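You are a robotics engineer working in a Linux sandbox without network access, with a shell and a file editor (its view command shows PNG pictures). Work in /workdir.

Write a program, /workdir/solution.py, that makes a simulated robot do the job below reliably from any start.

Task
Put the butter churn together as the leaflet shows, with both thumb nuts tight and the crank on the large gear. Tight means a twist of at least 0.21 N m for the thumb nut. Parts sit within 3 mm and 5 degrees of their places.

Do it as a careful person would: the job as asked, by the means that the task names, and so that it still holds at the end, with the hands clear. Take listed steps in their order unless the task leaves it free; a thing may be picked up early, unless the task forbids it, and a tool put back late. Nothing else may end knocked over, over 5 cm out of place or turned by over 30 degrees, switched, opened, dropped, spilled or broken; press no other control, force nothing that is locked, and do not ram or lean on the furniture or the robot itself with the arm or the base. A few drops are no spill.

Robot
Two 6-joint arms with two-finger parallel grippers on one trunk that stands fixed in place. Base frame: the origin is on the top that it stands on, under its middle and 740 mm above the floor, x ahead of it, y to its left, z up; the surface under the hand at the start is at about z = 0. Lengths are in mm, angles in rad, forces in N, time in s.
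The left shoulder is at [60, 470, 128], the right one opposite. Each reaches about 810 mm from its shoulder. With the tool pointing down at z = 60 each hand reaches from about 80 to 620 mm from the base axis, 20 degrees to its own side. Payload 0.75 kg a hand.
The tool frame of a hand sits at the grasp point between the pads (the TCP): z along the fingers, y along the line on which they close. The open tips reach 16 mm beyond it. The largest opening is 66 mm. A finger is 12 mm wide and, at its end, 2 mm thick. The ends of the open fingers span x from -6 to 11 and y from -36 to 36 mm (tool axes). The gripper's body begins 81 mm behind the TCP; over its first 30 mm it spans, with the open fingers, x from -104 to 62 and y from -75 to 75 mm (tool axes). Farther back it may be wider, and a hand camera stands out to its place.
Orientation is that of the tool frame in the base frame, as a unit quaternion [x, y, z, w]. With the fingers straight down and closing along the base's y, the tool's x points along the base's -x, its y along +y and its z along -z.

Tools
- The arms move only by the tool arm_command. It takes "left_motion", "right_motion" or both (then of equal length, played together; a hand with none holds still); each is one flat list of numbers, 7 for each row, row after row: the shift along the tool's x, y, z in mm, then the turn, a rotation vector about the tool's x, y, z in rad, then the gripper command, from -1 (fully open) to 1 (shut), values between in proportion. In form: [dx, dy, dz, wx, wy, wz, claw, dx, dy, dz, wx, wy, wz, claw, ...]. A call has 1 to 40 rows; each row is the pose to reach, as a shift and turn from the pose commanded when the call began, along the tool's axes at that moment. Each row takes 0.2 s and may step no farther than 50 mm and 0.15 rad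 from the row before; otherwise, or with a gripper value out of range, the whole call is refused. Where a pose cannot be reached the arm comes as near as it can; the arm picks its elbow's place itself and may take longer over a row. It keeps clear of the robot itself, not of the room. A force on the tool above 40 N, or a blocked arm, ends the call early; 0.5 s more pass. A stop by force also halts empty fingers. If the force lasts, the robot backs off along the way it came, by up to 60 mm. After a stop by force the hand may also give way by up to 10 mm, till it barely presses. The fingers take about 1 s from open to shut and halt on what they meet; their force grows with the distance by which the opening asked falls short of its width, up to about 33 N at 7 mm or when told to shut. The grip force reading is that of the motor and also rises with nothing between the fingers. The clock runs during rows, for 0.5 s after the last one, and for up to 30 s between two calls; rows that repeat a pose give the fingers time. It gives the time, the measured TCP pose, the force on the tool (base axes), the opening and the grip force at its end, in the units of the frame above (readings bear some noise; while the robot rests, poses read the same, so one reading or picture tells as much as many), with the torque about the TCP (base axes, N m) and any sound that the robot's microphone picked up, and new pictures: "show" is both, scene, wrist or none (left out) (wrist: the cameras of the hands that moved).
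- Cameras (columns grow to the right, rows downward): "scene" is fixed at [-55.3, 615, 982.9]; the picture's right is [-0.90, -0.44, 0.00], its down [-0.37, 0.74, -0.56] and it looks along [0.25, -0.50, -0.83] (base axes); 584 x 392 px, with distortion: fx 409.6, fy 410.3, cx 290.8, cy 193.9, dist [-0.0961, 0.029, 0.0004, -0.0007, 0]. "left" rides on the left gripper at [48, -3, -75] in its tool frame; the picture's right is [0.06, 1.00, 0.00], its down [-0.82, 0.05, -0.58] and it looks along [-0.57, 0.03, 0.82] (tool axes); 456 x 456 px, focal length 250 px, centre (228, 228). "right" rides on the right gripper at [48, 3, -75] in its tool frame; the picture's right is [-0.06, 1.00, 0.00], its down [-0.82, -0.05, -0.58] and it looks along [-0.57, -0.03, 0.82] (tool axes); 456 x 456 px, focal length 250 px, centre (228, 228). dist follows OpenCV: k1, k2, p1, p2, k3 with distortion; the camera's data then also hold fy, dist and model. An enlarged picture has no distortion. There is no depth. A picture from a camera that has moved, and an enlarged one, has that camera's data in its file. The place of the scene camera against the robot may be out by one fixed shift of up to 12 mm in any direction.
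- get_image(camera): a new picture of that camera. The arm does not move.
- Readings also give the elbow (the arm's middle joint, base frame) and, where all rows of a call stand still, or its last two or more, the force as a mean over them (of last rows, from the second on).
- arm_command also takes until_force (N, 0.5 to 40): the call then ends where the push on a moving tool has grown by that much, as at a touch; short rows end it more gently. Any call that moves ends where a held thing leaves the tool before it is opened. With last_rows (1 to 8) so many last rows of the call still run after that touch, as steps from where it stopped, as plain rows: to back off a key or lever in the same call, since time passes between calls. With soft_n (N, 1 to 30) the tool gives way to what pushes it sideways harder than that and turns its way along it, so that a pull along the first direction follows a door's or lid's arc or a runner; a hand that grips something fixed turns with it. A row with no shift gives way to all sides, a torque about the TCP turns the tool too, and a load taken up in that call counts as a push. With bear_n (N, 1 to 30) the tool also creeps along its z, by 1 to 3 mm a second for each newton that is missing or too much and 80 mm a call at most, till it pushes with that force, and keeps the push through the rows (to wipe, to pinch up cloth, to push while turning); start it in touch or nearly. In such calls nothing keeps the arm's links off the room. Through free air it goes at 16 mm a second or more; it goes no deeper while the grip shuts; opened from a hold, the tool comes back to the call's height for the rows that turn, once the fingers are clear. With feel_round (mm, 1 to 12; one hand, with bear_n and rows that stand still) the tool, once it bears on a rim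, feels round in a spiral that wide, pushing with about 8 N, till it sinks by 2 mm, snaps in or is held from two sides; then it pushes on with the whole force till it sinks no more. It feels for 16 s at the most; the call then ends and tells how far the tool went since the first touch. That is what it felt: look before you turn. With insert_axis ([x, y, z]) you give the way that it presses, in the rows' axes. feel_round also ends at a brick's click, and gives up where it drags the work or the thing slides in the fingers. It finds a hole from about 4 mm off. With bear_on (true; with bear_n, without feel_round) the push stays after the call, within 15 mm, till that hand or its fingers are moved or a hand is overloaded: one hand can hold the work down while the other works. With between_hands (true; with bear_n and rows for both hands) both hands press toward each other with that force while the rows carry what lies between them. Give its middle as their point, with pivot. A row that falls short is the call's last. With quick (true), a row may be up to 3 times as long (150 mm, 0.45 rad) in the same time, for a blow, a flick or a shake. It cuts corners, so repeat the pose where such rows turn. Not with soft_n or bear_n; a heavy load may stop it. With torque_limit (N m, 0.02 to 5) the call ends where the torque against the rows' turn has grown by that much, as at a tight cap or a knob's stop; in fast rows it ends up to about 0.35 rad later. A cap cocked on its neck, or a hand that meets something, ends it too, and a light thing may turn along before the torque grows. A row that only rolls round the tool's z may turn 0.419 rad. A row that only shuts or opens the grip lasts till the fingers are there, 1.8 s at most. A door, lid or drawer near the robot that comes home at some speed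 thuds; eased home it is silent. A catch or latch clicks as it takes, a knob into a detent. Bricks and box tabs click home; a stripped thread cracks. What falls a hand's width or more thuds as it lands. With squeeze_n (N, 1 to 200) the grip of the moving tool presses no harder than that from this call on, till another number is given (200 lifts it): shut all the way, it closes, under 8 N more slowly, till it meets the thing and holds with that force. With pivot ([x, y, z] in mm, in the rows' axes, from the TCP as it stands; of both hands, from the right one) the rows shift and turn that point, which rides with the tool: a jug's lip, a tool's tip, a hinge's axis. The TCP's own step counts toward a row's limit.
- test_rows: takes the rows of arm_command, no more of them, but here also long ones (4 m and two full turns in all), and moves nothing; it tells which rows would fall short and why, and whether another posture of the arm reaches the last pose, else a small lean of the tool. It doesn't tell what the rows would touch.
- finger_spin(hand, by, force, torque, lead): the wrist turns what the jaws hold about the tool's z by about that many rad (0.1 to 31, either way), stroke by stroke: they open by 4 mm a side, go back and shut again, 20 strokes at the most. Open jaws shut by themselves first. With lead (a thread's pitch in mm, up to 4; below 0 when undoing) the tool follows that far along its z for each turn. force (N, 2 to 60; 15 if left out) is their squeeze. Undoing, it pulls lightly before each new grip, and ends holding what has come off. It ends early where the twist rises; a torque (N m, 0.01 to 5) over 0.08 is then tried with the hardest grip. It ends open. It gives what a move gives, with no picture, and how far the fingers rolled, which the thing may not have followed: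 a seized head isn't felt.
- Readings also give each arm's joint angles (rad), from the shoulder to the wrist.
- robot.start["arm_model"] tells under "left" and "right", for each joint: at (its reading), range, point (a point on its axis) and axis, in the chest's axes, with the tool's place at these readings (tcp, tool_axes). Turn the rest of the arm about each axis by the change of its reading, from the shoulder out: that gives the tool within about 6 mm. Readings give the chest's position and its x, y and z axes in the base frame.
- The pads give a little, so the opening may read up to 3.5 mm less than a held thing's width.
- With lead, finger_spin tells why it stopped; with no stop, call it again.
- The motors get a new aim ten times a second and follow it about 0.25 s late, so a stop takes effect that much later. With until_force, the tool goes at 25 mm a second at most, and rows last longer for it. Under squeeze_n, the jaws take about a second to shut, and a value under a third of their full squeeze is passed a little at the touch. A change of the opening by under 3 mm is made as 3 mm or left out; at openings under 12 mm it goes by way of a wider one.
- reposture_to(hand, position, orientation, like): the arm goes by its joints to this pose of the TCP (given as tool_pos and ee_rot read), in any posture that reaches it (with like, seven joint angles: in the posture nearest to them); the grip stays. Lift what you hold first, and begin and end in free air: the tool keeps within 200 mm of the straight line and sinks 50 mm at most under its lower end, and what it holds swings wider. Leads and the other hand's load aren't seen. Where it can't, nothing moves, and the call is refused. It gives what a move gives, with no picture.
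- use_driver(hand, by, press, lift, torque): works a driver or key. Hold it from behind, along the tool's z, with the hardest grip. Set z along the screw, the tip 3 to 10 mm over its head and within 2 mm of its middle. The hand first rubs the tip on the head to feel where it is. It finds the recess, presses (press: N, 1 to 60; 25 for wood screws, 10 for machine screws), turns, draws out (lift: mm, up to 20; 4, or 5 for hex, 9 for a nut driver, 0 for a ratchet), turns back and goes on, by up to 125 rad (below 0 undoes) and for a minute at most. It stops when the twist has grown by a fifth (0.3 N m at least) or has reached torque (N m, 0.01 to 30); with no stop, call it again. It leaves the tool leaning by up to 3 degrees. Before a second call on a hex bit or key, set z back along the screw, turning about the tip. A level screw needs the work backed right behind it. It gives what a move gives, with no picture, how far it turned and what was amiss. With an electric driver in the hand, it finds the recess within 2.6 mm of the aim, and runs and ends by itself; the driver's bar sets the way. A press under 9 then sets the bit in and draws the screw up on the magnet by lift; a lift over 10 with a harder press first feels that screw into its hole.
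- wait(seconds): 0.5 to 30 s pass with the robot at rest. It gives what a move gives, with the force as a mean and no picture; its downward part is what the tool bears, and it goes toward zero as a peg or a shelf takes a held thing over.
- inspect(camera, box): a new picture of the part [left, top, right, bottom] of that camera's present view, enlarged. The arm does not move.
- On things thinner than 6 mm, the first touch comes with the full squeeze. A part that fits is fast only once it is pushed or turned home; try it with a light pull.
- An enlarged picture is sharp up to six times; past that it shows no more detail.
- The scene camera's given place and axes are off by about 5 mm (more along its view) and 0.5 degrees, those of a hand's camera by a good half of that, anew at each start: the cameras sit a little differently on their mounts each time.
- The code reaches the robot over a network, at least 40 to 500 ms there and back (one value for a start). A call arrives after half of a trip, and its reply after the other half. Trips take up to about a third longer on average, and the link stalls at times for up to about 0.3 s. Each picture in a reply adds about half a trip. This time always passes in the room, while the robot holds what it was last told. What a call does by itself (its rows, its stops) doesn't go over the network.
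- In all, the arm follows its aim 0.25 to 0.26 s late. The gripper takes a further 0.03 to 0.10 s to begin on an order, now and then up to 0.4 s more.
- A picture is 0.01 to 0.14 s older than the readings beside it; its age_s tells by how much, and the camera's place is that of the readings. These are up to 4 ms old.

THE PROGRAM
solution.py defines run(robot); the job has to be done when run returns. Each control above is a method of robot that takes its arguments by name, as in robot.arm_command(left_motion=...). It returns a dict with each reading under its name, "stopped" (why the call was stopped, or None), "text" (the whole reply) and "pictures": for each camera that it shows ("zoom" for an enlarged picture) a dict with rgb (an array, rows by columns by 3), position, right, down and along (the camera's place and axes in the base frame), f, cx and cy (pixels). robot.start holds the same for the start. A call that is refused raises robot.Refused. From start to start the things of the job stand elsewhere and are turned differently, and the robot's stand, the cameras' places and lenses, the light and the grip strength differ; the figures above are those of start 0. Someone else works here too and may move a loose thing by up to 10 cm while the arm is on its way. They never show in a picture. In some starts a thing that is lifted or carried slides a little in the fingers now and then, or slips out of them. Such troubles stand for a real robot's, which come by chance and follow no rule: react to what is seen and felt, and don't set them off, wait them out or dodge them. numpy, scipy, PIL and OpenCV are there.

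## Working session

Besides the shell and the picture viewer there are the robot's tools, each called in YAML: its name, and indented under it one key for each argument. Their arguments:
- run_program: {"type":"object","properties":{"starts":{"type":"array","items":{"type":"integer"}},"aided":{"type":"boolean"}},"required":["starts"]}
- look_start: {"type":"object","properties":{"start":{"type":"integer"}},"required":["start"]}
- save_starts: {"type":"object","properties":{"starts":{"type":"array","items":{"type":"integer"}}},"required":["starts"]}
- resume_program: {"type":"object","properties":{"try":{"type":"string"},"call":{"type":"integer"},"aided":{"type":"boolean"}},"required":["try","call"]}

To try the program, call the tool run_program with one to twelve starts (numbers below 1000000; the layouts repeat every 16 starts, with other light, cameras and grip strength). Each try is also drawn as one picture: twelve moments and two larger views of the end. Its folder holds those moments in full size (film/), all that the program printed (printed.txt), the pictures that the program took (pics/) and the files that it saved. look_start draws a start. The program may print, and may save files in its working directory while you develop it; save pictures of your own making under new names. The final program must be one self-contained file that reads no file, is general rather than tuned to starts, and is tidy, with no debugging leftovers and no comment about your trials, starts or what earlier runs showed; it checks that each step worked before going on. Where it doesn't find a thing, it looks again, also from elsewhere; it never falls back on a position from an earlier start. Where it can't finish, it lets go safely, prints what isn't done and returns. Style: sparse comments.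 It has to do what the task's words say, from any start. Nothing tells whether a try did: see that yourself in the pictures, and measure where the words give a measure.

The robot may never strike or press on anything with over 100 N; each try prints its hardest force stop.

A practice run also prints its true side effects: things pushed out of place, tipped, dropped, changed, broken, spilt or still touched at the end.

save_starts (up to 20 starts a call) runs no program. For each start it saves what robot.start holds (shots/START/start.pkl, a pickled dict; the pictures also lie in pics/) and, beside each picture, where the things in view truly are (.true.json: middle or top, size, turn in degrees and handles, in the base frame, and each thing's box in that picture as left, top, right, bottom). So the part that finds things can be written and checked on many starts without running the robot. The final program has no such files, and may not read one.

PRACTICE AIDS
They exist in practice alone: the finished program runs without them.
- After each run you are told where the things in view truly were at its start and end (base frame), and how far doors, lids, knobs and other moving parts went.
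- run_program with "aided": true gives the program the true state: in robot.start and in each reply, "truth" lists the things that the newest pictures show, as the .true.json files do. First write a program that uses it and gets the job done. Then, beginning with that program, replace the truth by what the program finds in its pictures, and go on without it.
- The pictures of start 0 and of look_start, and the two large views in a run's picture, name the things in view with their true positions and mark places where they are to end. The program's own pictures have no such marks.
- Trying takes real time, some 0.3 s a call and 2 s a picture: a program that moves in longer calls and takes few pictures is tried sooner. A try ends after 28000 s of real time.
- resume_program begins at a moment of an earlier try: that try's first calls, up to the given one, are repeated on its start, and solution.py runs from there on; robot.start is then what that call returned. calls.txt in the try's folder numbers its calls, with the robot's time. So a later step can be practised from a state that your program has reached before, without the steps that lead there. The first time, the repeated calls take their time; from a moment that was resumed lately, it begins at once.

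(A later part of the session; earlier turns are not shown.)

```bash
cd /workdir && cat src/b_belief.py src/c_vision.py
```

```text
# ---------------------------------------------------------------- what is known, and how well

class Belief:
    """One Kalman filter over the arms' errors, the camera mounts and the things' poses."""

    def __init__(self):
        self.cov = np.zeros((0, 0))
        self.members = []

    def add(self, member, size):
        n = len(self.cov)
        self.cov = np.pad(self.cov, (0, size))
        self.members.append(member)
        return slice(n, n + size)

    def reset(self, slot, sigma):
        self.cov[slot, :] = self.cov[:, slot] = 0
        self.cov[slot, slot] = np.diag(np.square(sigma))

    def loosen(self, slot, sigma):
        self.cov[slot, slot] += np.diag(np.square(sigma))

    def relative(self, eye, frame):
        """The pose of frame seen from eye, and how that changes with the state."""
        T = frame.world()
        return inv(eye.world()) @ T, adjoint(inv(T)) @ (frame.jacobian() - eye.jacobian())

    def update(self, eye, frame, seen, information):
        total = np.zeros(len(self.cov))
        for _ in range(5):
            T, J = self.relative(eye, frame)
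            gain = self.cov @ J.T @ np.linalg.solve(np.eye(6) + information @ J @ self.cov @ J.T, information)
            change = gain @ (step_of(inv(T) @ seen) + J @ total) - total
            total += change
            for member in self.members:
                member.shift(change[member.slot])
            if abs(change).max() < 0.01:
                break
        cov = self.cov - gain @ J @ self.cov
        self.cov = (cov + cov.T) / 2


class Frame:
    """A pose that rides on a parent frame, or stands in the base frame."""

    def __init__(self, belief, parent=None, local=np.eye(4), sigma=np.zeros(6)):
        self.belief, self.slot = belief, belief.add(self, 6)
        self.put(parent, local, sigma)

    def put(self, parent, local, sigma):
        self.parent, self.local = parent, local.copy()
        self.belief.reset(self.slot, sigma)

    def loosen(self, sigma):
        self.belief.loosen(self.slot, sigma)

    def shift(self, change):
        self.local = self.local @ step(change)

    def world(self):
        return self.parent.world() @ self.local if self.parent else self.local

    def jacobian(self):
        J = self.parent.jacobian() if self.parent else np.zeros((6, len(self.belief.cov)))
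        J[:, self.slot] += adjoint(self.world())
        return J


class Thing(Frame):
    def __init__(self, belief, kind):
        super().__init__(belief)
        self.kind, self.shape = kind, SHAPES[kind]
        self.known = self.fitted = False

    def points(self):
        return apply(self.world(), self.shape.points)


class Linkage:
    """An arm's kinematics. Joints are mirrored on the left, so that both arms read alike."""

    def __init__(self, start, side):
        model = start["arm_model"][side]
        self.signs = np.array([-1, 1, 1, -1, 1, -1]) if side == "left" else np.ones(6)
        shoulder, elbow, wrist = (np.array(model["point"][i], float) for i in (1, 3, 5))
        self.shoulder = shoulder + np.round(start["chest position"])
        self.upper, self.fore = norm(elbow - shoulder), norm(wrist - elbow)
        self.hand = norm(model["tcp"] - wrist)
        upper, fore = elbow - shoulder, wrist - elbow
        self.crook = model["at"][3] - np.arctan2(np.cross(upper, fore) @ model["axis"][3], upper @ fore)
        self.limits = np.sort(self.joints(np.array(model["range"]).T).T, axis=1)

    def joints(self, readings):
        return np.asarray(readings, float)[..., [0, 1, 3, 4, 5, 6]] * self.signs

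    def chain(self, q):
        """The tool's pose, and a point on each joint's axis with its direction."""
        waist = rot_z(q[0])
        fore = waist @ rot_y(q[1] + q[2])
        roll = fore @ rot_z(q[3])
        R = roll @ rot_y(q[4]) @ rot_z(q[5])
        elbow = self.shoulder + self.upper * (waist @ rot_y(q[1] + self.crook))[:, 2]
        wrist = elbow + self.fore * fore[:, 2]
        points = np.array([self.shoulder, self.shoulder, elbow, wrist, wrist, wrist])
        axes = np.array([waist[:, 2], waist[:, 1], waist[:, 1], fore[:, 2], roll[:, 1], R[:, 2]])
        return pose(wrist + self.hand * R[:, 2], R), points, axes

    def forward(self, q):
        return self.chain(q)[0]

    def stretch(self, T):
        """How much farther the wrist could go from the shoulder."""
        return self.upper + self.fore - norm(T[:3, 3] - self.hand * T[:3, 2] - self.shoulder)

    def inverse(self, T):
        w = T[:3, 3] - self.hand * T[:3, 2] - self.shoulder
        bend = np.arccos(np.clip((w @ w - self.upper ** 2 - self.fore ** 2) / (2 * self.upper * self.fore), -1, 1))
        pitch = (np.arctan2(np.hypot(w[0], w[1]), w[2])
                 - np.arctan2(self.fore * np.sin(bend), self.upper + self.fore * np.cos(bend)))
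        waist = np.arctan2(w[1], w[0])
        M = (rot_z(waist) @ rot_y(pitch + bend)).T @ T[:3, :3]
        return np.array([waist, pitch - self.crook, bend + self.crook, np.arctan2(M[1, 2], M[0, 2]),
                         np.arccos(np.clip(M[2, 2], -1, 1)), np.arctan2(M[2, 1], -M[2, 0])])

    def blend(self, T, readings):
        """The joints from a pose and from joint readings, both of which come rounded."""
        q = self.inverse(T)
        _, points, axes = self.chain(q)
        J = np.vstack([np.cross(axes, T[:3, 3] - points).T / 65, axes.T])
        return q + np.linalg.solve(J.T @ J + np.eye(6), (self.joints(readings) - q).clip(-0.01, 0.01))


class Tool:
    """The true tool frame: the readings, corrected by joint offsets, sag, a shift and passing slack."""

    SLACK = np.r_[[0.45] * 3, [0.1 * DEG] * 3]
    JITTER = np.r_[[0.08] * 3, [0.04 * DEG] * 3]

    def __init__(self, belief, linkage):
        self.belief, self.linkage, self.slot = belief, linkage, belief.add(self, 18)
        self.errors = np.zeros(18)
        self.q = None
        belief.reset(self.slot, np.r_[np.array([1.5, 1.5, 2, 2.5, 2.5, 2.5, 0.3, 0.3, 0.3]) * DEG, 4, 4, 4, self.SLACK])

    def follow(self, q):
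        if self.q is not None:
            slack, cov = slice(self.slot.stop - 6, self.slot.stop), self.belief.cov
            keep = np.exp(-norm(q - self.q) / 0.6)
            self.errors[12:] *= keep
            cov[slack, :] *= keep
            cov[:, slack] *= keep
            self.belief.loosen(slack, np.hypot(self.SLACK * np.sqrt(1 - keep ** 2), self.JITTER))
        self.q = q

    def shift(self, change):
        self.errors += change

    def offsets(self, q):
        """The matrix that takes the first nine errors to joint offsets at q."""
        _, points, axes = self.linkage.chain(q)
        lever = np.cross(points[5] + 100 * axes[5] - points, (0, 0, -1 / 400))
        return np.c_[np.eye(6), np.diag((lever * axes).sum(1))[:, [1, 2, 4]]]

    def bent(self, q):
        return q + self.offsets(q) @ self.errors[:9]

    def forward(self, q):
        """Where the tool truly stands when the joints read q."""
        return pose(self.errors[9:12]) @ self.linkage.forward(self.bent(q)) @ step(self.errors[12:])

    def inverse(self, T):
        q = bent = self.linkage.inverse(pose(-self.errors[9:12]) @ T @ inv(step(self.errors[12:])))
        for _ in range(2):
            q = bent - self.offsets(q) @ self.errors[:9]
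        return q

    def world(self):
        return self.forward(self.q)

    def jacobian(self):
        _, points, axes = self.linkage.chain(self.bent(self.q))
        twists = np.vstack([np.cross(points + self.errors[9:12], axes).T, axes.T])
        J = np.zeros((6, len(self.belief.cov)))
        J[:, self.slot] = np.c_[twists @ self.offsets(self.q), np.eye(6)[:, :3], adjoint(self.world())]
        return J


# ---------------------------------------------------------------- pictures

class View:
    """One picture from a hand's camera."""

    def __init__(self, picture):
        self.rgb = np.asarray(picture["rgb"])
        self.f, self.centre = picture["f"], np.array([picture["cx"], picture["cy"]]) - 0.5
        self.size = np.array(self.rgb.shape[1::-1])
        self.smooth = cv2.GaussianBlur(self.rgb.astype(np.float32), (0, 0), 0.8)
        self.slopes = {}

    def pixels(self, points):
        return self.centre + self.f * points[..., :2] / points[..., 2:3].clip(1)

    def inside(self, uv, border=3):
        return ((uv > border) & (uv < self.size - 1 - border)).all(-1)

    def project(self, T, edges):
        """Pixels, edge normals and pixels per mm along the edge."""
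        points = apply(T, edges[:, :3])
        uv = self.pixels(points)
        along = (self.pixels(points + 0.1 * edges[:, 3:] @ T[:3, :3].T) - uv) * 10
        length = norm(along, axis=1) + 1e-9
        return uv, np.c_[-along[:, 1], along[:, 0]] / length[:, None], length * (points[:, 2] > 20)

    def support(self, uv, normals, blur, contrast):
        """From 0 to 1: how well the picture shows an edge across each normal."""
        if blur not in self.slopes:
            soft = cv2.GaussianBlur(self.rgb.astype(np.float32), (0, 0), blur)
            gx, gy = (cv2.Sobel(soft, -1, *d) * blur / 8 for d in ((1, 0), (0, 1)))
            self.slopes[blur] = np.dstack([(gx * gx).sum(2), 2 * (gx * gy).sum(2), (gy * gy).sum(2)])
        at = np.rint(uv.clip(0, self.size - 1)).astype(int)
        xx, xy, yy = np.moveaxis(self.slopes[blur][at[..., 1], at[..., 0]], -1, 0)
        c, s = normals[..., 0], normals[..., 1]
        across = (xx * c * c + xy * c * s + yy * s * s).clip(0)
        sharp = (np.sqrt(across) - 1.5 * np.sqrt((xx + yy - across).clip(0))).clip(0)
        return sharp / (sharp + contrast) * self.inside(uv, 1)

    def nearest_edges(self, uv, normals, reach, contrast):
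        """The offset along each normal to the likeliest edge, and its weight."""
        k = np.arange(-reach - 1, reach + 1.1, 0.5)
        profile = 0
        for aside in (-1, 0, 1):
            grid = (uv + aside * normals[:, ::-1] * (1, -1))[:, None] + k[:, None] * normals[:, None]
            grid = grid.astype(np.float32)
            profile = profile + cv2.remap(self.smooth, grid[..., 0], grid[..., 1], cv2.INTER_CUBIC,
                                          borderMode=cv2.BORDER_REPLICATE) / 3
        slope = norm(profile[:, 2:] - profile[:, :-2], axis=2)
        before, here, after, k = slope[:, :-2], slope[:, 1:-1], slope[:, 2:], k[2:-2]
        merit = ((here > before) & (here >= after) & (here > 0.55 * contrast)) * np.sqrt(here)
        merit = merit * np.exp(-0.5 * (k / (0.6 * reach)) ** 2)
        at = np.arange(len(uv)), merit.argmax(1)
        a, b, c = before[at], here[at], after[at]
        offset = k[at[1]] + 0.25 * (a - c) / np.minimum(a - 2 * b + c, -1e-6)
        return offset.clip(-reach, reach), (merit[at] > 0) * np.minimum(b / (1.6 * contrast), 1)

    def colours(self, white):
        """Masks of the parts' colours, with the light's own colour taken out."""
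        hue, saturation, value = cv2.split(cv2.cvtColor(self.smooth / np.float32(white), cv2.COLOR_RGB2HSV))
        hue = wrap(hue, 360)
        return {
            "red": (abs(hue) < 11) & (saturation > 0.52) & (value > 0.2),
            "brown": (hue > 6) & (hue < 31) & (saturation > 0.17) & (saturation < 0.7) & (value > 0.2) & (value < 1),
            "wood": (hue > 22) & (hue < 42) & (saturation > 0.3) & (saturation < 0.74) & (value > 0.5),
            "yellow": (hue > 34) & (hue < 60) & (saturation > 0.66) & (value > 0.25),
            "tray": ((abs(hue) > 150) & (saturation > 0.2)) | ((saturation < 0.16) & (value > 0.3) & (value < 0.78)),
        }


class Match:
    """A shape fitted to the edges in one picture. Poses are in the camera's frame."""

    rng = np.random.default_rng(0)

    def __init__(self, view, shape, T, cov, screens):
        self.view, self.shape, self.screens = view, shape, screens
        self.T = self.guess = T
        self.cov = cov + np.diag(spread(0.05, 0.05, 0.02, 0.02) ** 2)
        self.information = np.zeros((6, 6))
        self.quality = self.merit = 0.0
        self.choose_edges()

    def unhidden(self, points):
        free = ~blocked(points, inv(self.T)[:3, 3], self.shape.solids, -0.15)
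        for T, solids, margin in self.screens:
            if free.any():
                free[free] = ~blocked(apply(inv(T) @ self.T, points[free]), inv(T)[:3, 3], solids, margin)
        return free

    def choose_edges(self):
        edges = self.shape.contours(inv(self.T)[:3, 3])
        uv, _, length = self.view.project(self.T, edges)
        length = length * self.view.inside(uv)
        spacing = max(2.5, length.sum() / 700)
        edges = edges[np.arange(len(edges)) * 0.618034 % 1 < length / spacing]
        self.edges = edges[self.unhidden(edges[:, :3])]

    def rates(self, normals):
        """How far each edge moves along its normal, in pixels, with a twist of the shape."""
        p = apply(self.T, self.edges[:, :3])
        g = np.c_[normals, -(normals * p[:, :2]).sum(1) / p[:, 2]] * self.view.f / p[:, 2:] @ self.T[:3, :3]
        return np.c_[g, np.cross(self.edges[:, :3], g)]

    def doubt(self):
        J = self.rates(self.view.project(self.T, self.edges)[1])
        return np.sqrt(np.percentile(((J @ self.cov) * J).sum(1), 85))

    def search(self, tries=1200):
        """Try random poses within the doubt, from coarse to fine."""
        doubt, root = self.doubt(), np.linalg.cholesky(self.cov)
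        edges = self.edges[::max(1, len(self.edges) // 110)]
        best, scale = np.zeros(6), 1.3
        while scale * doubt > 0.7:
            blur = 2 ** np.clip(round(np.log2(scale * doubt / 5)), 0, 3)
            draws = best + scale * self.rng.standard_normal((tries, 6)) * (np.arange(tries) > 0)[:, None]
            twists = draws @ root.T
            R = self.guess[:3, :3] @ Rotation.from_rotvec(twists[:, 3:]).as_matrix()
            points = edges[:, :3] @ R.transpose(0, 2, 1) + apply(self.guess, twists[:, :3])[:, None]
            uv = self.view.pixels(points)
            along = self.view.pixels(points + edges[:, 3:] @ R.transpose(0, 2, 1)) - uv
            normals = along[..., ::-1] * (-1, 1) / (norm(along, axis=2, keepdims=True) + 1e-9)
            score = self.view.support(uv, normals, 1.1 * blur, self.shape.contrast).mean(1)
            k = (score - 0.002 * (draws ** 2).sum(1)).argmax()
            best, scale, tries = draws[k], scale * 0.42, max(tries // 2, 150)
            self.T, self.merit = self.guess @ step(twists[k]), score[k]

    def refine(self):
        grain = max(1.0, 0.3 * self.view.f / norm(self.T[:3, 3]))
        for i, reach in enumerate(np.array([4, 3, 2.5, 2, 2]) * grain):
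            if i in (0, 2):
                self.choose_edges()
            if len(self.edges) < 12:
                return
            uv, normals, _ = self.view.project(self.T, self.edges)
            offset, strength = self.view.nearest_edges(uv, normals, reach, self.shape.contrast)
            J, moved = self.rates(normals), np.zeros(6)
            for _ in range(3):
                weight = strength / (1 + ((offset - J @ moved) / (0.35 * reach)) ** 2) ** 2 / (0.8 * grain) ** 2
                H = J.T @ (weight[:, None] * J)
                so_far = step_of(inv(self.guess) @ self.T)
                pull = J.T @ (weight * offset)
                moved = np.linalg.solve(np.eye(6) + self.cov @ H, self.cov @ pull - so_far)
            self.T = self.T @ step(moved)
        hit = (strength > 0) & (abs(offset - J @ moved) < 0.9 * grain)
        self.quality = hit.mean()
        self.merit = self.view.support(uv, normals, 1.1, self.shape.contrast).mean()
        # The edges of one shape err together, which bounds what one picture can tell.
        slant = 0.12 / self.shape.radius + 0.03 * DEG
        self.information = np.linalg.solve(np.eye(6) + H * np.square([0.1] * 3 + [slant] * 3), H)
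        free = np.linalg.solve(H + np.diag(spread(2, 2, 4, 4) ** -2), pull - H @ moved)
        self.seen = self.T @ step(free)

    def run(self, tries=1200):
        if len(self.edges) >= 12:
            self.search(tries)
            self.refine()
        return self

    def coloured(self, masks):
        """The share of the shape's spots in view that have its colour."""
        spots = self.shape.spots
        uv = self.view.pixels(apply(self.T, spots))
        shown = self.view.inside(uv) & self.unhidden(spots)
        at = np.rint(uv[shown]).astype(int)
        return masks[self.shape.colour][at[:, 1], at[:, 0]].mean() if shown.sum() > 2 else 0.0
```

```bash
cd /workdir && cat src/d_arm.py src/e_room.py
```

```text
# ---------------------------------------------------------------- moving an arm

def camera_mount(side):
    s = 1 if side == "left" else -1
    right, along = np.array([0.06 * s, 0.9982, 0]), np.array([-0.5738, 0.0346 * s, 0.8183])
    axes = Rotation.from_matrix(np.c_[right, np.cross(along, right), along]).as_matrix()
    return pose((47.5, -3 * s, -75.7), axes)


class Arm:
    """Moves are given in joint readings; the commands allow for each joint's sag and play."""

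    PLAY = np.array([2.7, 13.5, 4.5, 2.2, 3.2, 2.2]) / 1000
    WIDEST = 66.0

    def __init__(self, robot, belief, side):
        self.robot, self.side = robot, side
        self.linkage = Linkage(robot.start, side)
        self.tool = Tool(belief, self.linkage)
        self.camera = Frame(belief, self.tool, camera_mount(side), spread(3, 3, 0.4, 0.4))
        self.read(robot.start)
        self.command, self.sag = self.tool.q, np.zeros(6)
        self.opening, self.held = self.WIDEST, None

    def read(self, reply):
        T = pose(reply[self.side + "_tool_pos"], Rotation.from_quat(reply[self.side + "_ee_rot"]).as_matrix())
        self.tool.follow(self.linkage.blend(T, reply[self.side + "_joint angles"]))
        self.width = reply[self.side + "_grip_width"]
        self.reply = reply

    def strain(self, q):
        """Small in an easy posture, infinite near a joint's end or a singular posture."""
        bend = q[2] - self.linkage.crook
        spare = min((q - self.linkage.limits[:, 0]).min(), (self.linkage.limits[:, 1] - q).min(),
                    bend - 0.15, q[4] - 0.3, 1.6 - abs(q[3]), 1.9 - abs(q[0]))
        return np.inf if spare < 0.07 else 0.25 / spare + 0.1 * q[5] ** 2

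    def send(self, commands, **options):
        """Play rows of commanded joints; tells whether they ran to their end."""
        claw = 1 - 2 * self.opening / self.WIDEST
        for first in range(0, len(commands), 40):
            batch, back = commands[first:first + 40], inv(self.linkage.forward(self.command))
            rows = [np.r_[step_of(back @ self.linkage.forward(q)), claw] for q in batch]
            self.read(self.robot.arm_command(**{self.side + "_motion": np.ravel(rows).tolist()}, **options))
            self.command = batch[-1]
            if self.reply["stopped"] or "out of reach" in self.reply["text"]:
                self.command = self.tool.q + self.sag
                return False
        return True

    def follow(self, path, pace=28.0, learn=True):
        """Go along a path of joint readings, easing in and out. pace is in mm a row."""
        path = np.array([self.tool.q, *path])
        poses = [self.linkage.forward(q) for q in path]
        lengths = [max(norm(t[:3]), 300 * norm(t[3:]), 1e-6)
                   for t in (step_of(inv(a) @ b) for a, b in zip(poses, poses[1:]))]
        along = np.r_[0, np.cumsum(lengths)]
        count = int(along[-1] / pace) + (1 if along[-1] < 4 else 3)
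        speed = np.minimum(np.minimum(np.arange(count) + 1, count - np.arange(count)), 3)
        marks = along[-1] * np.cumsum(speed) / speed.sum()
        path = np.array([np.interp(marks, along, joint) for joint in path.T]).T
        stands, commands = self.tool.q, []
        side = ((self.command - stands - self.sag) / self.PLAY).clip(-0.5, 0.5)
        for q in path:
            moving = abs(q - stands) > 0.0007
            side = np.where(moving, np.sign(q - stands), side)
            stands = np.where(moving, q, stands)
            commands.append(q + self.sag + side * self.PLAY)
        ran = self.send(self.gentle(commands + commands[-1:]))
        if ran and learn:
            self.sag += (path[-1] - self.tool.q) * (0.7 if along[-1] > 40 else 0.3)
        return ran

    def gentle(self, commands):
        """Put in rows wherever one step would be too long."""
        rows = []
        for a, b in zip([self.command] + commands, commands):
            t = step_of(inv(self.linkage.forward(a)) @ self.linkage.forward(b))
            rows += list(np.linspace(a, b, 2 + int(max(norm(t[:3]) / 42, norm(t[3:]) / 0.125)))[1:])
        return rows

    def line_to(self, T):
        here = self.tool.world()
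        shift, swing = T[:3, 3] - here[:3, 3], turn_of(T[:3, :3] @ here[:3, :3].T)
        shares = np.linspace(0, 1, 2 + int(norm(shift) / 10 + norm(swing) / 0.1))[1:]
        return [self.tool.inverse(pose(here[:3, 3] + s * shift, turn(s * swing) @ here[:3, :3])) for s in shares]

    def straight(self, T, pace=12.0, learn=True):
        if not self.follow(self.line_to(T), pace, learn):
            raise Trouble("the %s arm was stopped: %s" % (self.side, self.reply["stopped"] or "out of reach"))

    def travel(self, stops, pace):
        for q in stops:
            count = int(abs(q - self.tool.q).max() / 0.05)
            if (count or q is stops[-1]) and not self.follow(np.linspace(self.tool.q, q, count + 2)[1:], pace):
                raise Trouble("the %s arm was stopped: %s" % (self.side, self.reply["stopped"] or "out of reach"))

    def settle(self, T, within=1.0, tries=5):
        for _ in range(tries):
            error = step_of(inv(self.tool.world()) @ T)
            if norm(error[:3]) < within and norm(error[3:]) < within / 80:
                break
            self.straight(T)

    def zero(self):
        """Have the commanded pose set outright, since rows only tell how it changes."""
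        q, T = self.tool.q, self.linkage.forward(self.tool.q)
        self.read(self.robot.reposture_to(hand=self.side, position=T[:3, 3].tolist(),
                                          orientation=Rotation.from_matrix(T[:3, :3]).as_quat().tolist()))
        self.command, self.sag = q, np.zeros(6)

    def relax(self):
        """Command the pose where the arm stands, so that it pushes on nothing."""
        self.send(self.gentle([self.tool.q + self.sag]))

    def grip(self, opening, **options):
        self.opening = opening
        self.send([self.command] * 3, **options)


# ---------------------------------------------------------------- keeping clear

def padded(solids):
    """The planes of convex solids as one array."""
    faces = [planes(s) for s in solids]
    return np.array([np.resize(f, (max(map(len, faces)), 4)) for f in faces])


class Room:
    """The gap between one arm, with what it carries, and everything else."""

    LINK_RADIUS, BODY_MARGIN, FAR = 48.0, 7.0, 40.0

    def __init__(self, arm, things, opening, load=None, grasp=None):
        self.arm = arm
        others = [t.points() for t in things if t.known and t is not load]
        self.points = np.vstack(others + [np.zeros((0, 3))])
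        x, y, _ = arm.linkage.shoulder
        columns = [(x, side * y, z, r) for side in (1, -1) for z, r in ((25, 105), (70, 70), (120, 70), (170, 70))]
        columns += [(0, 0, z, 60) for z in range(20, 500, 40)]
        self.fixed = np.vstack([arc(*c)[::12, :3] for c in columns])
        self.floor = max([t.shape.height + 15 for t in things if not t.known], default=0)
        # The leaflet leans back just beyond the work.
        self.back = max(self.points[:, 0].max(initial=0), 450)
        solids = hand_solids(opening) + ([apply(grasp, s) for s in load.shape.bulk] if load else [])
        self.corners, self.faces = np.vstack(solids), padded(solids)
        self.faces[2:6, :, 3] -= self.BODY_MARGIN

    def gap(self, q):
        T = self.arm.tool.forward(q)
        corners = apply(T, self.corners)
        gaps = [self.FAR, corners[:, 2].min() - self.floor, (self.back + 0.45 * corners[:, 2] - corners[:, 0]).min()]
        points = np.vstack([self.points, self.fixed])
        points = points[((points > corners.min(0) - self.FAR) & (points < corners.max(0) + self.FAR)).all(1)]
        if len(points):
            gaps.append((self.faces[..., :3] @ apply(inv(T), points).T + self.faces[..., 3:]).max(1).min())
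        joints = self.arm.linkage.chain(self.arm.tool.bent(q))[1]
        tall = self.points[self.points[:, 2] > 60]
        for a, b in ((joints[1], joints[2]), (joints[2], joints[3])):
            if len(tall):
                share = ((tall - a) @ (b - a) / norm(b - a) ** 2).clip(0, 1)
                gaps.append(norm(tall - a - share[:, None] * (b - a), axis=1).min() - self.LINK_RADIUS)
        return min(gaps)

    def cost(self, T, least=1.0):
        """How awkward a pose is; infinite where it cannot be had."""
        q = self.arm.tool.inverse(T)
        strain = self.arm.strain(q)
        if strain == np.inf:
            return strain
        gap = self.gap(q)
        return np.inf if gap < least else strain + 3 / (gap - least + 1)

    def clear(self, stops, margin):
        """Whether the way through stops keeps the margin, which tapers off toward both ends."""
        ends = [(self.arm.tool.forward(q), min(0.8 * gap, gap) - 0.5)
                for q, gap in ((q, self.gap(q)) for q in (stops[0], stops[-1]))]
        for a, b in zip(stops, stops[1:]):
            for q in np.linspace(a, b, 2 + int(norm((b - a) * (500, 500, 350, 200, 200, 130)) / 10))[1:]:
                T = self.arm.tool.forward(q)
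                room = [gap + 0.3 * np.hypot(*(T - end)[:2, 3]) + 4 * norm(T[:3, :3] - end[:3, :3]) for end, gap in ends]
                if self.gap(q) < min(margin, *room):
                    return False
        return True

    def lifted(self, q, height):
        """The posture above q, drawn in toward the shoulder as far as that height asks."""
        T = self.arm.tool.forward(q)
        T[2, 3] = max(T[2, 3], height)
        inward = np.r_[(self.arm.linkage.shoulder - T[:3, 3])[:2], 0]
        for share in np.arange(0, 0.6, 0.02):
            above = self.arm.tool.inverse(pose(share * inward) @ T)
            if self.arm.strain(above) < np.inf:
                return above
        return q

    def detours(self, start, goal):
        low = min(self.arm.tool.forward(q)[2, 3] for q in (start, goal))
        for rise in (0, 25, 50, 80, 110, 150, 190, 230, 280, 340):
            yield [self.lifted(start, low + rise), self.lifted(goal, low + rise)]
        rng = np.random.default_rng(0)
        for _ in range(250):
            height, near = low + rng.uniform(20, 300), (start, goal)[rng.integers(2)]
            T = pose(np.r_[rng.uniform(-220, 220, 2), 0]) @ self.arm.tool.forward(near)
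            middle = self.lifted(self.arm.tool.inverse(T), height)
            if self.arm.strain(middle) < np.inf:
                yield [self.lifted(start, height), middle, self.lifted(goal, rng.uniform(low, height))]

    def route(self, goal):
        start = self.arm.tool.q
        for margin in (22, 12):
            for stops in self.detours(start, goal):
                if self.clear([start, *stops, goal], margin):
                    return [*stops, goal]
        raise Trouble("the %s arm has no clear way" % self.arm.side)
```

```bash
cd /workdir && cat src/f_bench.py src/h_handling.py
```

```text
# ---------------------------------------------------------------- looking

class Bench:
    """The robot, the things on the table and what the hand cameras tell of them."""

    KINDS = ["stand", "tray", "tray", "jar", "dasher", "lid", "nut", "nut", "small gear", "large gear", "crank"]

    def __init__(self, robot):
        self.robot, self.belief = robot, Belief()
        self.arms = [Arm(robot, self.belief, side) for side in ("left", "right")]
        self.things = [Thing(self.belief, kind) for kind in self.KINDS]
        self.active = None

    def thing(self, kind):
        return next(t for t in self.things if t.kind == kind)

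    def room(self, arm):
        return Room(arm, self.things, arm.width, arm.held, arm.held and arm.held.local)

    def park(self, arm):
        x, y, _ = arm.linkage.shoulder
        rest = arm.tool.inverse(pose((x + 200, y, 330), pointing(0)))
        if abs(rest - arm.tool.q).max() > 0.1:
            arm.travel(self.room(arm).route(rest), 28)

    def travel(self, arm, T):
        for other in self.arms:
            if other is not arm:
                self.park(other)
        arm.travel(self.room(arm).route(arm.tool.inverse(T)), 18 if arm.held else 28)

    def picture(self, arm):
        return View(self.robot.get_image(camera=arm.side)["pictures"][arm.side])

    def close_up(self, arm, points):
        """An enlarged picture round some points of the base frame, or None if they are out of view."""
        seen = apply(inv(arm.camera.world()), points)
        uv = 228 + 250 * seen[:, :2] / seen[:, 2:].clip(1)
        uv = uv[(abs(uv - 228) < 228).all(1)]
        if not len(uv):
            return None
        half = np.clip(np.ptp(uv, axis=0).max() * 0.6 + 8, 38, 227)
        middle = np.clip((uv.min(0) + uv.max(0)) / 2, half, 456 - half)
        box = [int(v) for v in (*(middle - half), *(middle + half))]
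        return View(self.robot.inspect(camera=arm.side, box=box)["pictures"]["zoom"])

    def screens(self, arm, thing):
        """What may hide a thing from the arm's camera."""
        eye = inv(arm.camera.world())
        screens = [(inv(arm.camera.local), [planes(s) for s in hand_solids(arm.width)[:4]], 1.0)]
        for other in self.things:
            if other.known and other is not thing and other.shape.solids:
                touching = other.fitted and thing is not None and thing.fitted
                screens.append((eye @ other.world(), other.shape.solids, 0.2 if touching else 1.0))
        return screens

    def match(self, arm, view, thing):
        T, J = self.belief.relative(arm.camera, thing)
        return Match(view, thing.shape, T, J @ self.belief.cov @ J.T, self.screens(arm, thing)).run()

    def observe(self, arm, view, thing):
        """Refine a thing's pose. True if it is seen, False if it is missed, None if it is not in view."""
        if view is None:
            return None
        match = self.match(arm, view, thing)
        if len(match.edges) < 30:
            return None
        if match.quality < 0.55:
            return False
        self.belief.update(arm.camera, thing, match.seen, match.information)
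        return True

    def look(self, arm):
        view = self.picture(arm)
        return {t: self.observe(arm, view, t) for t in self.things if t.known}

    def study(self, arm, thing, points=None):
        return self.observe(arm, self.close_up(arm, thing.points() if points is None else points), thing)

    def sight_fingers(self, arm, view):
        T, J = self.belief.relative(arm.camera, arm.tool)
        match = Match(view, finger_shape(arm.width), T, J @ self.belief.cov @ J.T, []).run()
        if match.quality > 0.75:
            self.belief.update(arm.camera, arm.tool, match.seen, match.information)

    def vantage(self, arm, point, distance, slant=None, bearing=None):
        """A tool pose that shows point in the clear upper part of the picture, or None."""
        ray = apply(arm.camera.local, np.array([0, -0.4, 0.92]) * distance)
        room, options = self.room(arm), []
        for lean in np.arange(-30, 51, 10) * DEG:
            for yaw in np.arange(24) * PI / 12:
                R = pointing(yaw, lean)
                T = pose(point - R @ ray, R)
                q = arm.tool.inverse(T)
                cost = arm.strain(q) + 0.3 * norm(q - arm.tool.q) + 4 * (lean - (slant or 0)) ** 2
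                options.append((cost + (0 if bearing is None else 2 * wrap(yaw - bearing) ** 2), T))
        for cost, T in sorted(options, key=lambda o: o[0]):
            if cost < np.inf and room.cost(T, 15) < np.inf:
                return T
        return None


# ---------------------------------------------------------------- picking and placing

class Hold:
    """Where the fingertips go on a part, and at which turns about the upright they may close."""

    def __init__(self, point, width, turns=None, spare=14.0, pad=2.5):
        self.point, self.width, self.opening, self.pad = np.array(point, float), width, width + spare, pad
        self.turns = np.arange(24) * PI / 12 if turns is None else turns

    def grasps(self, lean):
        """Poses of the tool in the part's frame."""
        for yaw in self.turns:
            R = pointing(yaw, lean)
            yield pose(self.point + (0, 0, 5 * abs(np.sin(lean))) - R @ (self.pad, 0, 16), R)


HOLDS = {
    "jar": [Hold((50 * np.cos(a), 50 * np.sin(a), JAR_TOP - 24), 4, (a - PI / 2, a + PI / 2), 22)
            for a in np.arange(16) * PI / 8],
    "dasher": [Hold((0, 0, 103), 11.8, spare=18)],
    "lid": [Hold((66, 0, 7), 36, (PI,)), Hold((-66, 0, 7), 36, (0,))],
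    "nut": [Hold((0, 0, 4), 27.2, np.arange(12) * PI / 6 + PI / 12, pad=0)],
    "small gear": [Hold((0, 0, 11), 17.6)],
    "large gear": [Hold((0, 0, 11.5), 19)],
    "crank": [Hold((-14, 0, 2), 22, (0, PI))],
}


class Seat:
    """A place for a part: its mating point goes to spot on base, after sliding down by entry."""

    def __init__(self, base, spot, entry, turns=None, mate=(0, 0, 0)):
        self.base, self.spot, self.entry, self.mate = base, pose(spot), entry, pose(mate)
        self.turns = np.arange(24) * PI / 12 if turns is None else turns

    def local(self, yaw):
        return self.spot @ flat(0, 0, 0, yaw) @ inv(self.mate)

    def world(self, yaw, lift=0.0):
        return (self.base.world() if self.base else np.eye(4)) @ raised(self.local(yaw), lift)


class Hands(Bench):
    HOVER = 50.0

    def placing(self, room, grasp, seat):
        """The easiest turn at which a part held by grasp goes to its seat, and its cost."""
        def cost(yaw):
            above = room.cost(seat.world(yaw, seat.entry + 12) @ grasp, 4)
            return above if above == np.inf else above + room.arm.strain(room.arm.tool.inverse(seat.world(yaw) @ grasp))
        return min((cost(yaw), yaw) for yaw in seat.turns)

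    def plan(self, arm, part, seat):
        """The cheapest hold and grasp with which one arm takes a part to its seat."""
        options = []
        for hold in HOLDS[part.kind]:
            if not options or hold.opening != options[-1][1].opening:
                room = Room(arm, self.things, hold.opening)
            for lean in np.array([0, 12, -12, 24, -24, 36]) * DEG:
                for grasp in hold.grasps(lean):
                    T = part.world() @ grasp
                    options.append((room.cost(T) + arm.strain(arm.tool.inverse(raised(T, 30))) + 15 * lean ** 2, hold, grasp))
        best = (np.inf, None, None)
        for cost, hold, grasp in sorted(options, key=lambda o: o[0]):
            if cost + 1 >= best[0]:
                break
            if seat:
                cost += self.placing(Room(arm, self.things, hold.opening, part, inv(grasp)), grasp, seat)[0]
            if cost < best[0]:
                best = (cost, hold, grasp)
        return best

    def pick(self, arm, part, hold, grasp):
        arm.grip(hold.opening)
        depth = part.shape.height - hold.point[2]
        self.travel(arm, raised(part.world() @ grasp, self.HOVER))
        self.look(arm)
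        self.study(arm, part)
        arm.straight(raised(part.world() @ grasp, depth + 6))
        arm.settle(raised(part.world() @ grasp, depth + 6), 1.5)
        self.study(arm, part)
        arm.straight(raised(part.world() @ grasp, 2))
        arm.settle(part.world() @ grasp, 1.0)
        arm.relax()
        arm.grip(0)
        local = inv(arm.tool.world()) @ part.world()
        local[1, 3] -= apply(local, hold.point)[1]
        part.put(arm.tool, local, spread(1.5, 1.5, 3, 4))
        arm.held = part
        arm.straight(raised(arm.tool.world(), 30), 8)
        self.study(arm, part)

    def release(self, arm, part, base, opening):
        arm.relax()
        arm.grip(opening)
        part.put(base, inv(base.world()) @ part.world() if base else part.world(), spread(1, 1, 1, 2))
        arm.held = None

    def offset(self, arm, seat, yaw, q=None):
        """How far the held part's mating point is from its seat: x, y, height and turn."""
        T = inv(seat.world(yaw) @ seat.mate) @ arm.tool.forward(arm.tool.q if q is None else q) @ arm.held.local @ seat.mate
        return np.r_[T[:3, 3], yaw_of(T)]

    def posture(self, arm, seat, yaw, wanted):
        """The joints that give a wanted offset with the waist and the elbow left as they are."""
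        q, free = arm.tool.q.copy(), np.eye(6)[[1, 3, 4, 5]]
        for _ in range(3):
            now = self.offset(arm, seat, yaw, q)
            rates = np.array([self.offset(arm, seat, yaw, q + 1e-4 * joint) - now for joint in free]) * 1e4
            q += np.linalg.solve(rates.T, wanted - now) @ free
        return q

    def aim(self, arm, seat, yaw, wanted, within):
        """Nudge the wrist till a dip of the shoulder alone would give the wanted offset."""
        levers = np.array([0, 0, 0, 200, 200, 0.5 * arm.held.shape.radius])
        for _ in range(9):
            q = self.posture(arm, seat, yaw, wanted)
            miss = (q - arm.tool.q) * levers
            if norm(miss) < within:
                break
            arm.follow([np.where(abs(miss) > within / 2, q, arm.tool.q)])

    def dip(self, arm, seat, yaw, height, learn=False):
        q = arm.tool.q.copy()
        q[1] = self.posture(arm, seat, yaw, (0, 0, height, 0))[1]
        arm.follow([q], 2, learn)
        return self.offset(arm, seat, yaw)[2]

    def engage(self, arm, seat, yaw, level, centre=(0, 0)):
        """Peck lightly, in ever wider rings, till the part slips past the rim at level."""
        rings = [(0, 0)] * 2 + polygon(0.8, 4) + polygon(1.5, 7)
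        for aside in rings:
            if self.offset(arm, seat, yaw)[2] < level + 1.2:
                self.dip(arm, seat, yaw, level + 3)
            self.aim(arm, seat, yaw, (*np.add(centre, aside), level, 0), 0.4)
            if self.dip(arm, seat, yaw, level - 4) < level - 2:
                return True
        return False
```

```bash
cd /workdir && cat dev/hooks.py dev/survey0.py dev/e6.py dev/e7.py mk.sh show.sh
```

```text
# ================= dev hooks
import pickle as _pk, time as _tm, os as _os
np.set_printoptions(precision=2, suppress=True, linewidth=170)
NAMES={'churn stand':'stand','churn jar':'jar','churn dasher':'dasher','churn lid':'lid','small gear':'small gear','large gear':'large gear','churn crank':'crank','thumb nut':'nut','grey prep tray':'tray','teal prep tray':'tray'}
class Logged:
    def __init__(s, robot, n=0):
        s.r = robot; s.start = robot.start; s.Refused = robot.Refused; s.n = n; s.truth = {}; s.note(robot.start); s.last = robot.start
    def note(s, o):
        for t in o.get('truth') or []:
            if t['name'] in NAMES:
                key = t['name'] + (str(t['centre'][1] > 100) if t['name'] == 'thumb nut' else '')
                s.truth[key] = t
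    def __getattr__(s, name):
        f = getattr(s.r, name)
        def g(**kw):
            s.n += 1
            out = f(**kw); s.note(out); s.last = out
            if out.get('stopped'): print('  !! STOP', s.n, out['stopped'])
            extra = [l for l in out['text'].split('\n') if not l.startswith(('clock', 'left_', 'right_', 'chest', 'left joints', 'right joints', 'truth')) and 'times; it has' not in l]
            if extra and name not in ('get_image', 'inspect'): print('  >>', s.n, name, ' | '.join(extra)[:500])
            return out
        return g
    def __getstate__(s): return {}
    def __setstate__(s, d): pass
def P6(T):
    return '(%.1f %.1f %.1f | %.1f %.1f yaw %.1f)' % (*T[:3, 3], *np.degrees(T[:2, 2]), np.degrees(yaw_of(T)))
DRAW = True
_cnt = [0]
_match0 = Bench.match
def _match(self, arm, view, thing):
    m = _match0(self, arm, view, thing)
    if len(m.edges) >= 30:
        d = step_of(inv(m.guess) @ m.T)
        print('    %d see %s %s f%d n%d q%.2f m%.2f' % (self.robot.n, arm.side[0], thing.kind, view.f, len(m.edges), m.quality, m.merit), d[:3], np.degrees(d[3:]))
        if DRAW:
            if not hasattr(view, 'ov'): view.ov = cv2.resize(view.rgb, None, fx=2, fy=2, interpolation=cv2.INTER_CUBIC)
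            for u in view.pixels(apply(m.T, m.edges[:, :3])):
                cv2.circle(view.ov, (int(u[0] * 32 + 8), int(u[1] * 32 + 8)), 14, (0, 255, 0) if m.quality > .55 else (255, 0, 255), -1, cv2.LINE_AA, 4)
            cv2.imwrite('ov%04d.jpg' % self.robot.n, view.ov[..., ::-1], [1, 88])
    return m
Bench.match = _match
import sys as _sys, types as _ty
def _module():
    m = _ty.ModuleType('churn'); _sys.modules['churn'] = m
    for k, v in list(globals().items()):
        if isinstance(v, type) and v.__module__ in (__name__, 'churn'): v.__module__ = 'churn'; setattr(m, k, v)
def checkpoint(obj, name):
    _module()
    _pk.dump((obj, obj.robot.n), open('ck_%s.pkl' % name, 'wb')); print('== CHECKPOINT', name, 'call', obj.robot.n)
def restore(robot, path):
    _module()
    obj, n = _pk.load(open(path, 'rb')); r = Logged(robot, n); obj.robot = r
    for a in obj.arms: a.robot = r
    for t in obj.things: t.shape = SHAPES[t.kind]
    return obj
def seed_truth(B):
    for key, t in B.robot.truth.items():
        if key in B.seeded: continue
        th = next(x for x in B.things if x.kind == NAMES[t['name']] and not x.known); B.seeded[key] = th
        z = 4 if th.kind not in ('stand', 'tray') and t['foot_top_z'][0] > 2 else 0
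        big = th.kind in ('stand', 'tray')
        th.put(None, flat(*t['centre'][:2], z, t['yaw'] * DEG), spread(1, .1 if big else .5, .03 if big else .5, 1)); th.known = True
MOVES = []
_follow0 = Arm.follow
def _follow(self, path, pace=28.0, learn=True):
    q0, c0, s0 = self.tool.q.copy(), self.command.copy(), self.sag.copy()
    r = _follow0(self, path, pace, learn)
    MOVES.append((self.side, self.robot.n, q0, c0, s0, np.array(path[-1]), self.command.copy(), self.tool.q.copy(), learn, self.held.kind if self.held else None))
    _pk.dump(MOVES, open('moves.pkl', 'wb'))
    if VERBOSE: print('      %d want' % self.robot.n, ((path[-1] - q0) * 1000).round(0), 'miss', ((self.tool.q - path[-1]) * 1000).round(1), 'e', ((self.command - self.tool.q) * 1000).round(0))
    return r
VERBOSE = False
Arm.follow = _follow
_dip0 = Hands.dip
def _dip(self, arm, seat, yaw, height, learn=False):
    o = self.offset(arm, seat, yaw); r = _dip0(self, arm, seat, yaw, height, learn); n = self.offset(arm, seat, yaw)
    print('    %d dip to %.1f from' % (self.robot.n, height), o * (1, 1, 1, 57.3), 'got', n * (1, 1, 1, 57.3), 'F', arm.reply[arm.side + '_force'])
    return r
Hands.dip = _dip
def survey0(robot, cls):
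    B = cls(Logged(robot)); B.seeded = {}
    seed_truth(B)
    for arm in B.arms: B.sight_fingers(arm, View(robot.start['pictures'][arm.side]))
    for arm in B.arms:
        B.park(arm); q = arm.tool.q; arm.zero(); print('zero', (arm.tool.q - q) * 1000)
    for arm, pts in zip(B.arms, ([(340, 100), (350, 430)], [(340, 0), (340, -260), (200, -260)])):
        for p in pts:
            T = B.vantage(arm, np.array([*p, 0.]), 430)
            B.travel(arm, T); print('at', P6(arm.tool.world()), 'want', P6(T), 'sag', arm.sag * 1000)
            v = B.picture(arm); seed_truth(B)
            for t in B.things:
                if t.known: B.observe(arm, v, t)
    return B
def st(arm, t=''):
    r = arm.reply
    print('  [%s] %d' % (t, arm.robot.n), P6(arm.tool.world()), 'w', arm.width, 'gf', r[arm.side + '_grip_force'], 'F', r[arm.side + '_force'], 'sag', (arm.sag * 1000).round(0), 'held', P6(arm.held.world()) if arm.held else None)
def run(robot):
    B = survey0(robot, Hands); checkpoint(B, 'survey')
    stand, jar, dasher = B.thing('stand'), B.thing('jar'), B.thing('dasher')
    arm = B.arms[0]
    for part, seat in ((jar, Seat(stand, (0, 0, RECESS_Z), 7)), (dasher, Seat(stand, (0, 0, RECESS_Z + JAR_FLOOR), 115))):
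        t0 = _tm.process_time(); c, hold, grasp = B.plan(arm, part, seat); print('plan', c, P6(grasp), _tm.process_time() - t0)
        B.pick(arm, part, hold, grasp); st(arm, 'picked'); print('in hand', P6(inv(part.local)), 'meant', P6(grasp))
        c, yaw = B.placing(B.room(arm), inv(part.local), seat); print(c, yaw)
        at = lambda lift: seat.world(yaw, lift) @ inv(part.local)
        B.travel(arm, at(seat.entry + 12)); st(arm, 'above')
        part.loosen(spread(1, 1, 1, 1)); B.look(arm); arm.settle(at(seat.entry + 4), .7); B.look(arm); arm.settle(at(seat.entry + 4), .7); st(arm, 'aimed')
        for lift in ([2, -2, -6] if part is jar else [10, 2, -2, -6]):
            arm.straight(at(lift), 8, lift > 0); st(arm, 'down %d' % lift)
        B.look(arm)
        B.release(arm, part, stand, hold.opening); st(arm, 'released')
        arm.straight(raised(arm.tool.world(), 60)); B.look(arm); print(P6(part.local))
        B.travel(arm, B.vantage(arm, apply(stand.world(), (0, 0, 80)), 280, 30 * DEG)); B.look(arm); B.study(arm, part); print(P6(part.local))
        checkpoint(B, part.kind)
def run(robot):
    global VERBOSE
    B = restore(robot, '/workdir/runs/011_start0/ck_dasher.pkl')
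    stand, jar, dasher, part = B.thing('stand'), B.thing('jar'), B.thing('dasher'), B.thing('lid')
    arm = B.arms[1]
    seat = Seat(stand, (0, 0, SHOULDER_Z - SPIGOT), 35, (0, PI))
    c, hold, grasp = B.plan(arm, part, seat); print('plan', c, P6(grasp))
    B.pick(arm, part, hold, grasp); st(arm, 'picked'); print('in hand', P6(inv(part.local)), 'meant', P6(grasp))
    c, yaw = B.placing(B.room(arm), inv(part.local), seat); print(c, yaw)
    at = lambda lift: seat.world(yaw, lift) @ inv(part.local)
    B.travel(arm, at(seat.entry + 20)); st(arm, 'above')
    part.loosen(spread(1, 1, 1, 1)); B.look(arm); print('in hand', P6(inv(part.local)))
    VERBOSE = True
    arm.settle(at(seat.entry + 4), 1.5); B.look(arm); st(arm, 'near')
    checkpoint(B, 'lidnear')
    d = apply(inv(seat.world(yaw)) @ dasher.world(), (0, 0, 145)); print('dasher top', d)
    print('engage', B.engage(arm, seat, yaw, 35, d[:2])); part.loosen(spread(.3, .3, 1, .3)); B.look(arm)
    print('engage', B.engage(arm, seat, yaw, 27)); part.loosen(spread(.3, .3, 2, .3)); B.look(arm); st(arm)
    for h in (16, 10, 4, -1):
        arm.straight(at(h), 4, False); part.loosen(spread(.3, .3, 2, .3)); B.look(arm); print(h, B.offset(arm, seat, yaw)); st(arm)
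    B.release(arm, part, stand, hold.opening); st(arm, 'released'); VERBOSE = False
    arm.straight(raised(arm.tool.world(), 40)); B.look(arm); print(P6(part.local))
    B.travel(arm, B.vantage(arm, apply(stand.world(), (0, 0, 140)), 240, 30 * DEG)); B.look(arm); B.study(arm, part); print(P6(part.local), P6(dasher.local))
    checkpoint(B, part.kind)
#!/bin/bash
cd /workdir; cat src/[a-y]_*.py > dev/core.py; cat dev/core.py dev/hooks.py "$@" > solution.py; python3 -c "import ast;ast.parse(open('solution.py').read())"
#!/bin/bash
# show.sh [run] : filtered log
d=${1:-$(ls -d /workdir/runs/* | tail -1)}; grep -v "see . tray" $d/printed.txt | cut -c1-${W:-200}
```

View /workdir/start0/pics/000_scene.png

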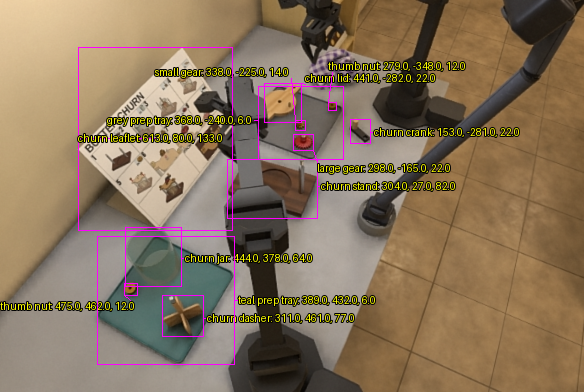

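```bash
cd /workdir; ls runs runs/015_start0 | head -120; tail -20 runs/015_start0/calls.txt | cut -c1-200; python3 -c "
import json;print(json.dumps(json.load(open('shots/0/pics/000_scene.true.json')))[:3500])"; ls shots/0/pics
```

```text
runs:
002_start1
003_start2
004_start2
005_start18
006_start18
007_start18
009_start0
010_start0
011_start0
012_start0
013_start0
014_start0
015_start0

runs/015_start0:
calls.txt
ck_lid.pkl
ck_lidnear.pkl
film
film.png
moves.pkl
ov0125.jpg
ov0126.jpg
ov0129.jpg
ov0136.jpg
ov0140.jpg
ov0144.jpg
ov0149.jpg
ov0156.jpg
ov0158.jpg
ov0160.jpg
ov0162.jpg
ov0164.jpg
ov0168.jpg
ov0171.jpg
ov0172.jpg
pics
printed.txt
solution.py
153 221.1 s arm_command
154 222.1 s arm_command
155 223.9 s arm_command
156 223.9 s get_image
157 226.1 s arm_command
158 226.2 s get_image
159 228.2 s arm_command
160 228.3 s get_image
161 230.2 s arm_command
162 230.3 s get_image
163 232.2 s arm_command
164 232.3 s get_image
165 233.3 s arm_command
166 235.2 s arm_command
167 237.2 s arm_command
168 237.3 s get_image
169 240.8 s arm_command
170 242.2 s arm_command
171 242.2 s get_image
172 242.6 s inspect
{"time_s": 0.0, "things": [{"name": "churn stand", "centre": [304.0, 27.0, 82.0], "size": [220.0, 136.0, 164.0], "yaw": 6.0, "tilt": 0, "foot_top_z": [0.0, 164.0], "box": [227, 159, 317, 218]}, {"name": "churn jar", "centre": [444.0, 378.0, 64.0], "size": [104.0, 104.0, 120.0], "yaw": -89.0, "tilt": 0, "foot_top_z": [4.0, 124.0], "box": [125, 227, 181, 286]}, {"name": "churn dasher", "centre": [311.0, 461.0, 77.0], "size": [87.0, 87.0, 145.0], "yaw": 52.0, "tilt": 0, "foot_top_z": [4.0, 149.0], "box": [162, 295, 203, 336]}, {"name": "churn lid", "centre": [441.0, -282.0, 22.0], "size": [204.0, 112.0, 35.0], "yaw": 81.0, "tilt": 1, "foot_top_z": [3.0, 41.0], "box":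 [264, 83, 301, 122]}, {"name": "small gear", "centre": [338.0, -225.0, 14.0], "size": [29.0, 30.0, 19.0], "yaw": -90.0, "tilt": 0, "foot_top_z": [4.0, 23.0], "box": [295, 120, 305, 130]}, {"name": "large gear", "centre": [298.0, -165.0, 22.0], "size": [59.0, 60.0, 36.0], "yaw": -90.0, "tilt": 0, "foot_top_z": [4.0, 40.0], "box": [293, 134, 313, 150]}, {"name": "churn crank", "centre": [153.0, -281.0, 22.0], "size": [73.0, 22.0, 44.0], "yaw": -26.0, "tilt": 0, "foot_top_z": [0.0, 44.0], "box": [350, 119, 370, 143]}, {"name": "thumb nut", "centre": [475.0, 462.0, 12.0], "size": [28.0, 28.0, 15.0], "yaw": -84.0, "tilt": 0, "foot_top_z": [4.0, 19.0], "box": [124, 283, 137, 295]}, {"name": "thumb nut", "centre": [279.0, -348.0, 12.0], "size": [28.0, 28.0, 15.0], "yaw": -24.0, "tilt": 0, "foot_top_z": [4.0, 19.0], "box": [328, 102, 336, 110]}, {"name": "churn leaflet", "centre": [613.0, 80.0, 133.0], "size": [420.0, 193.0, 265.0], "yaw": -90.0, "tilt": 0, "foot_top_z": [0.0, 265.0], "box": [78, 47, 232, 230]}, {"name": "grey prep tray", "centre": [368.0, -240.0, 6.0], "size": [250.0, 250.0, 11.0], "yaw": -90.0, "tilt": 0, "foot_top_z": [0.0, 11.0], "box": [258, 86, 343, 159]}, {"name": "teal prep tray", "centre": [389.0, 432.0, 6.0], "size": [250.0, 250.0, 11.0], "yaw": -89.0, "tilt": 0, "foot_top_z": [0.0, 11.0], "box": [97, 236, 234, 364]}]}
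000_left.json
000_left.png
000_left.true.json
000_right.json
000_right.png
000_right.true.json
000_scene.json
000_scene.png
000_scene.true.json
```

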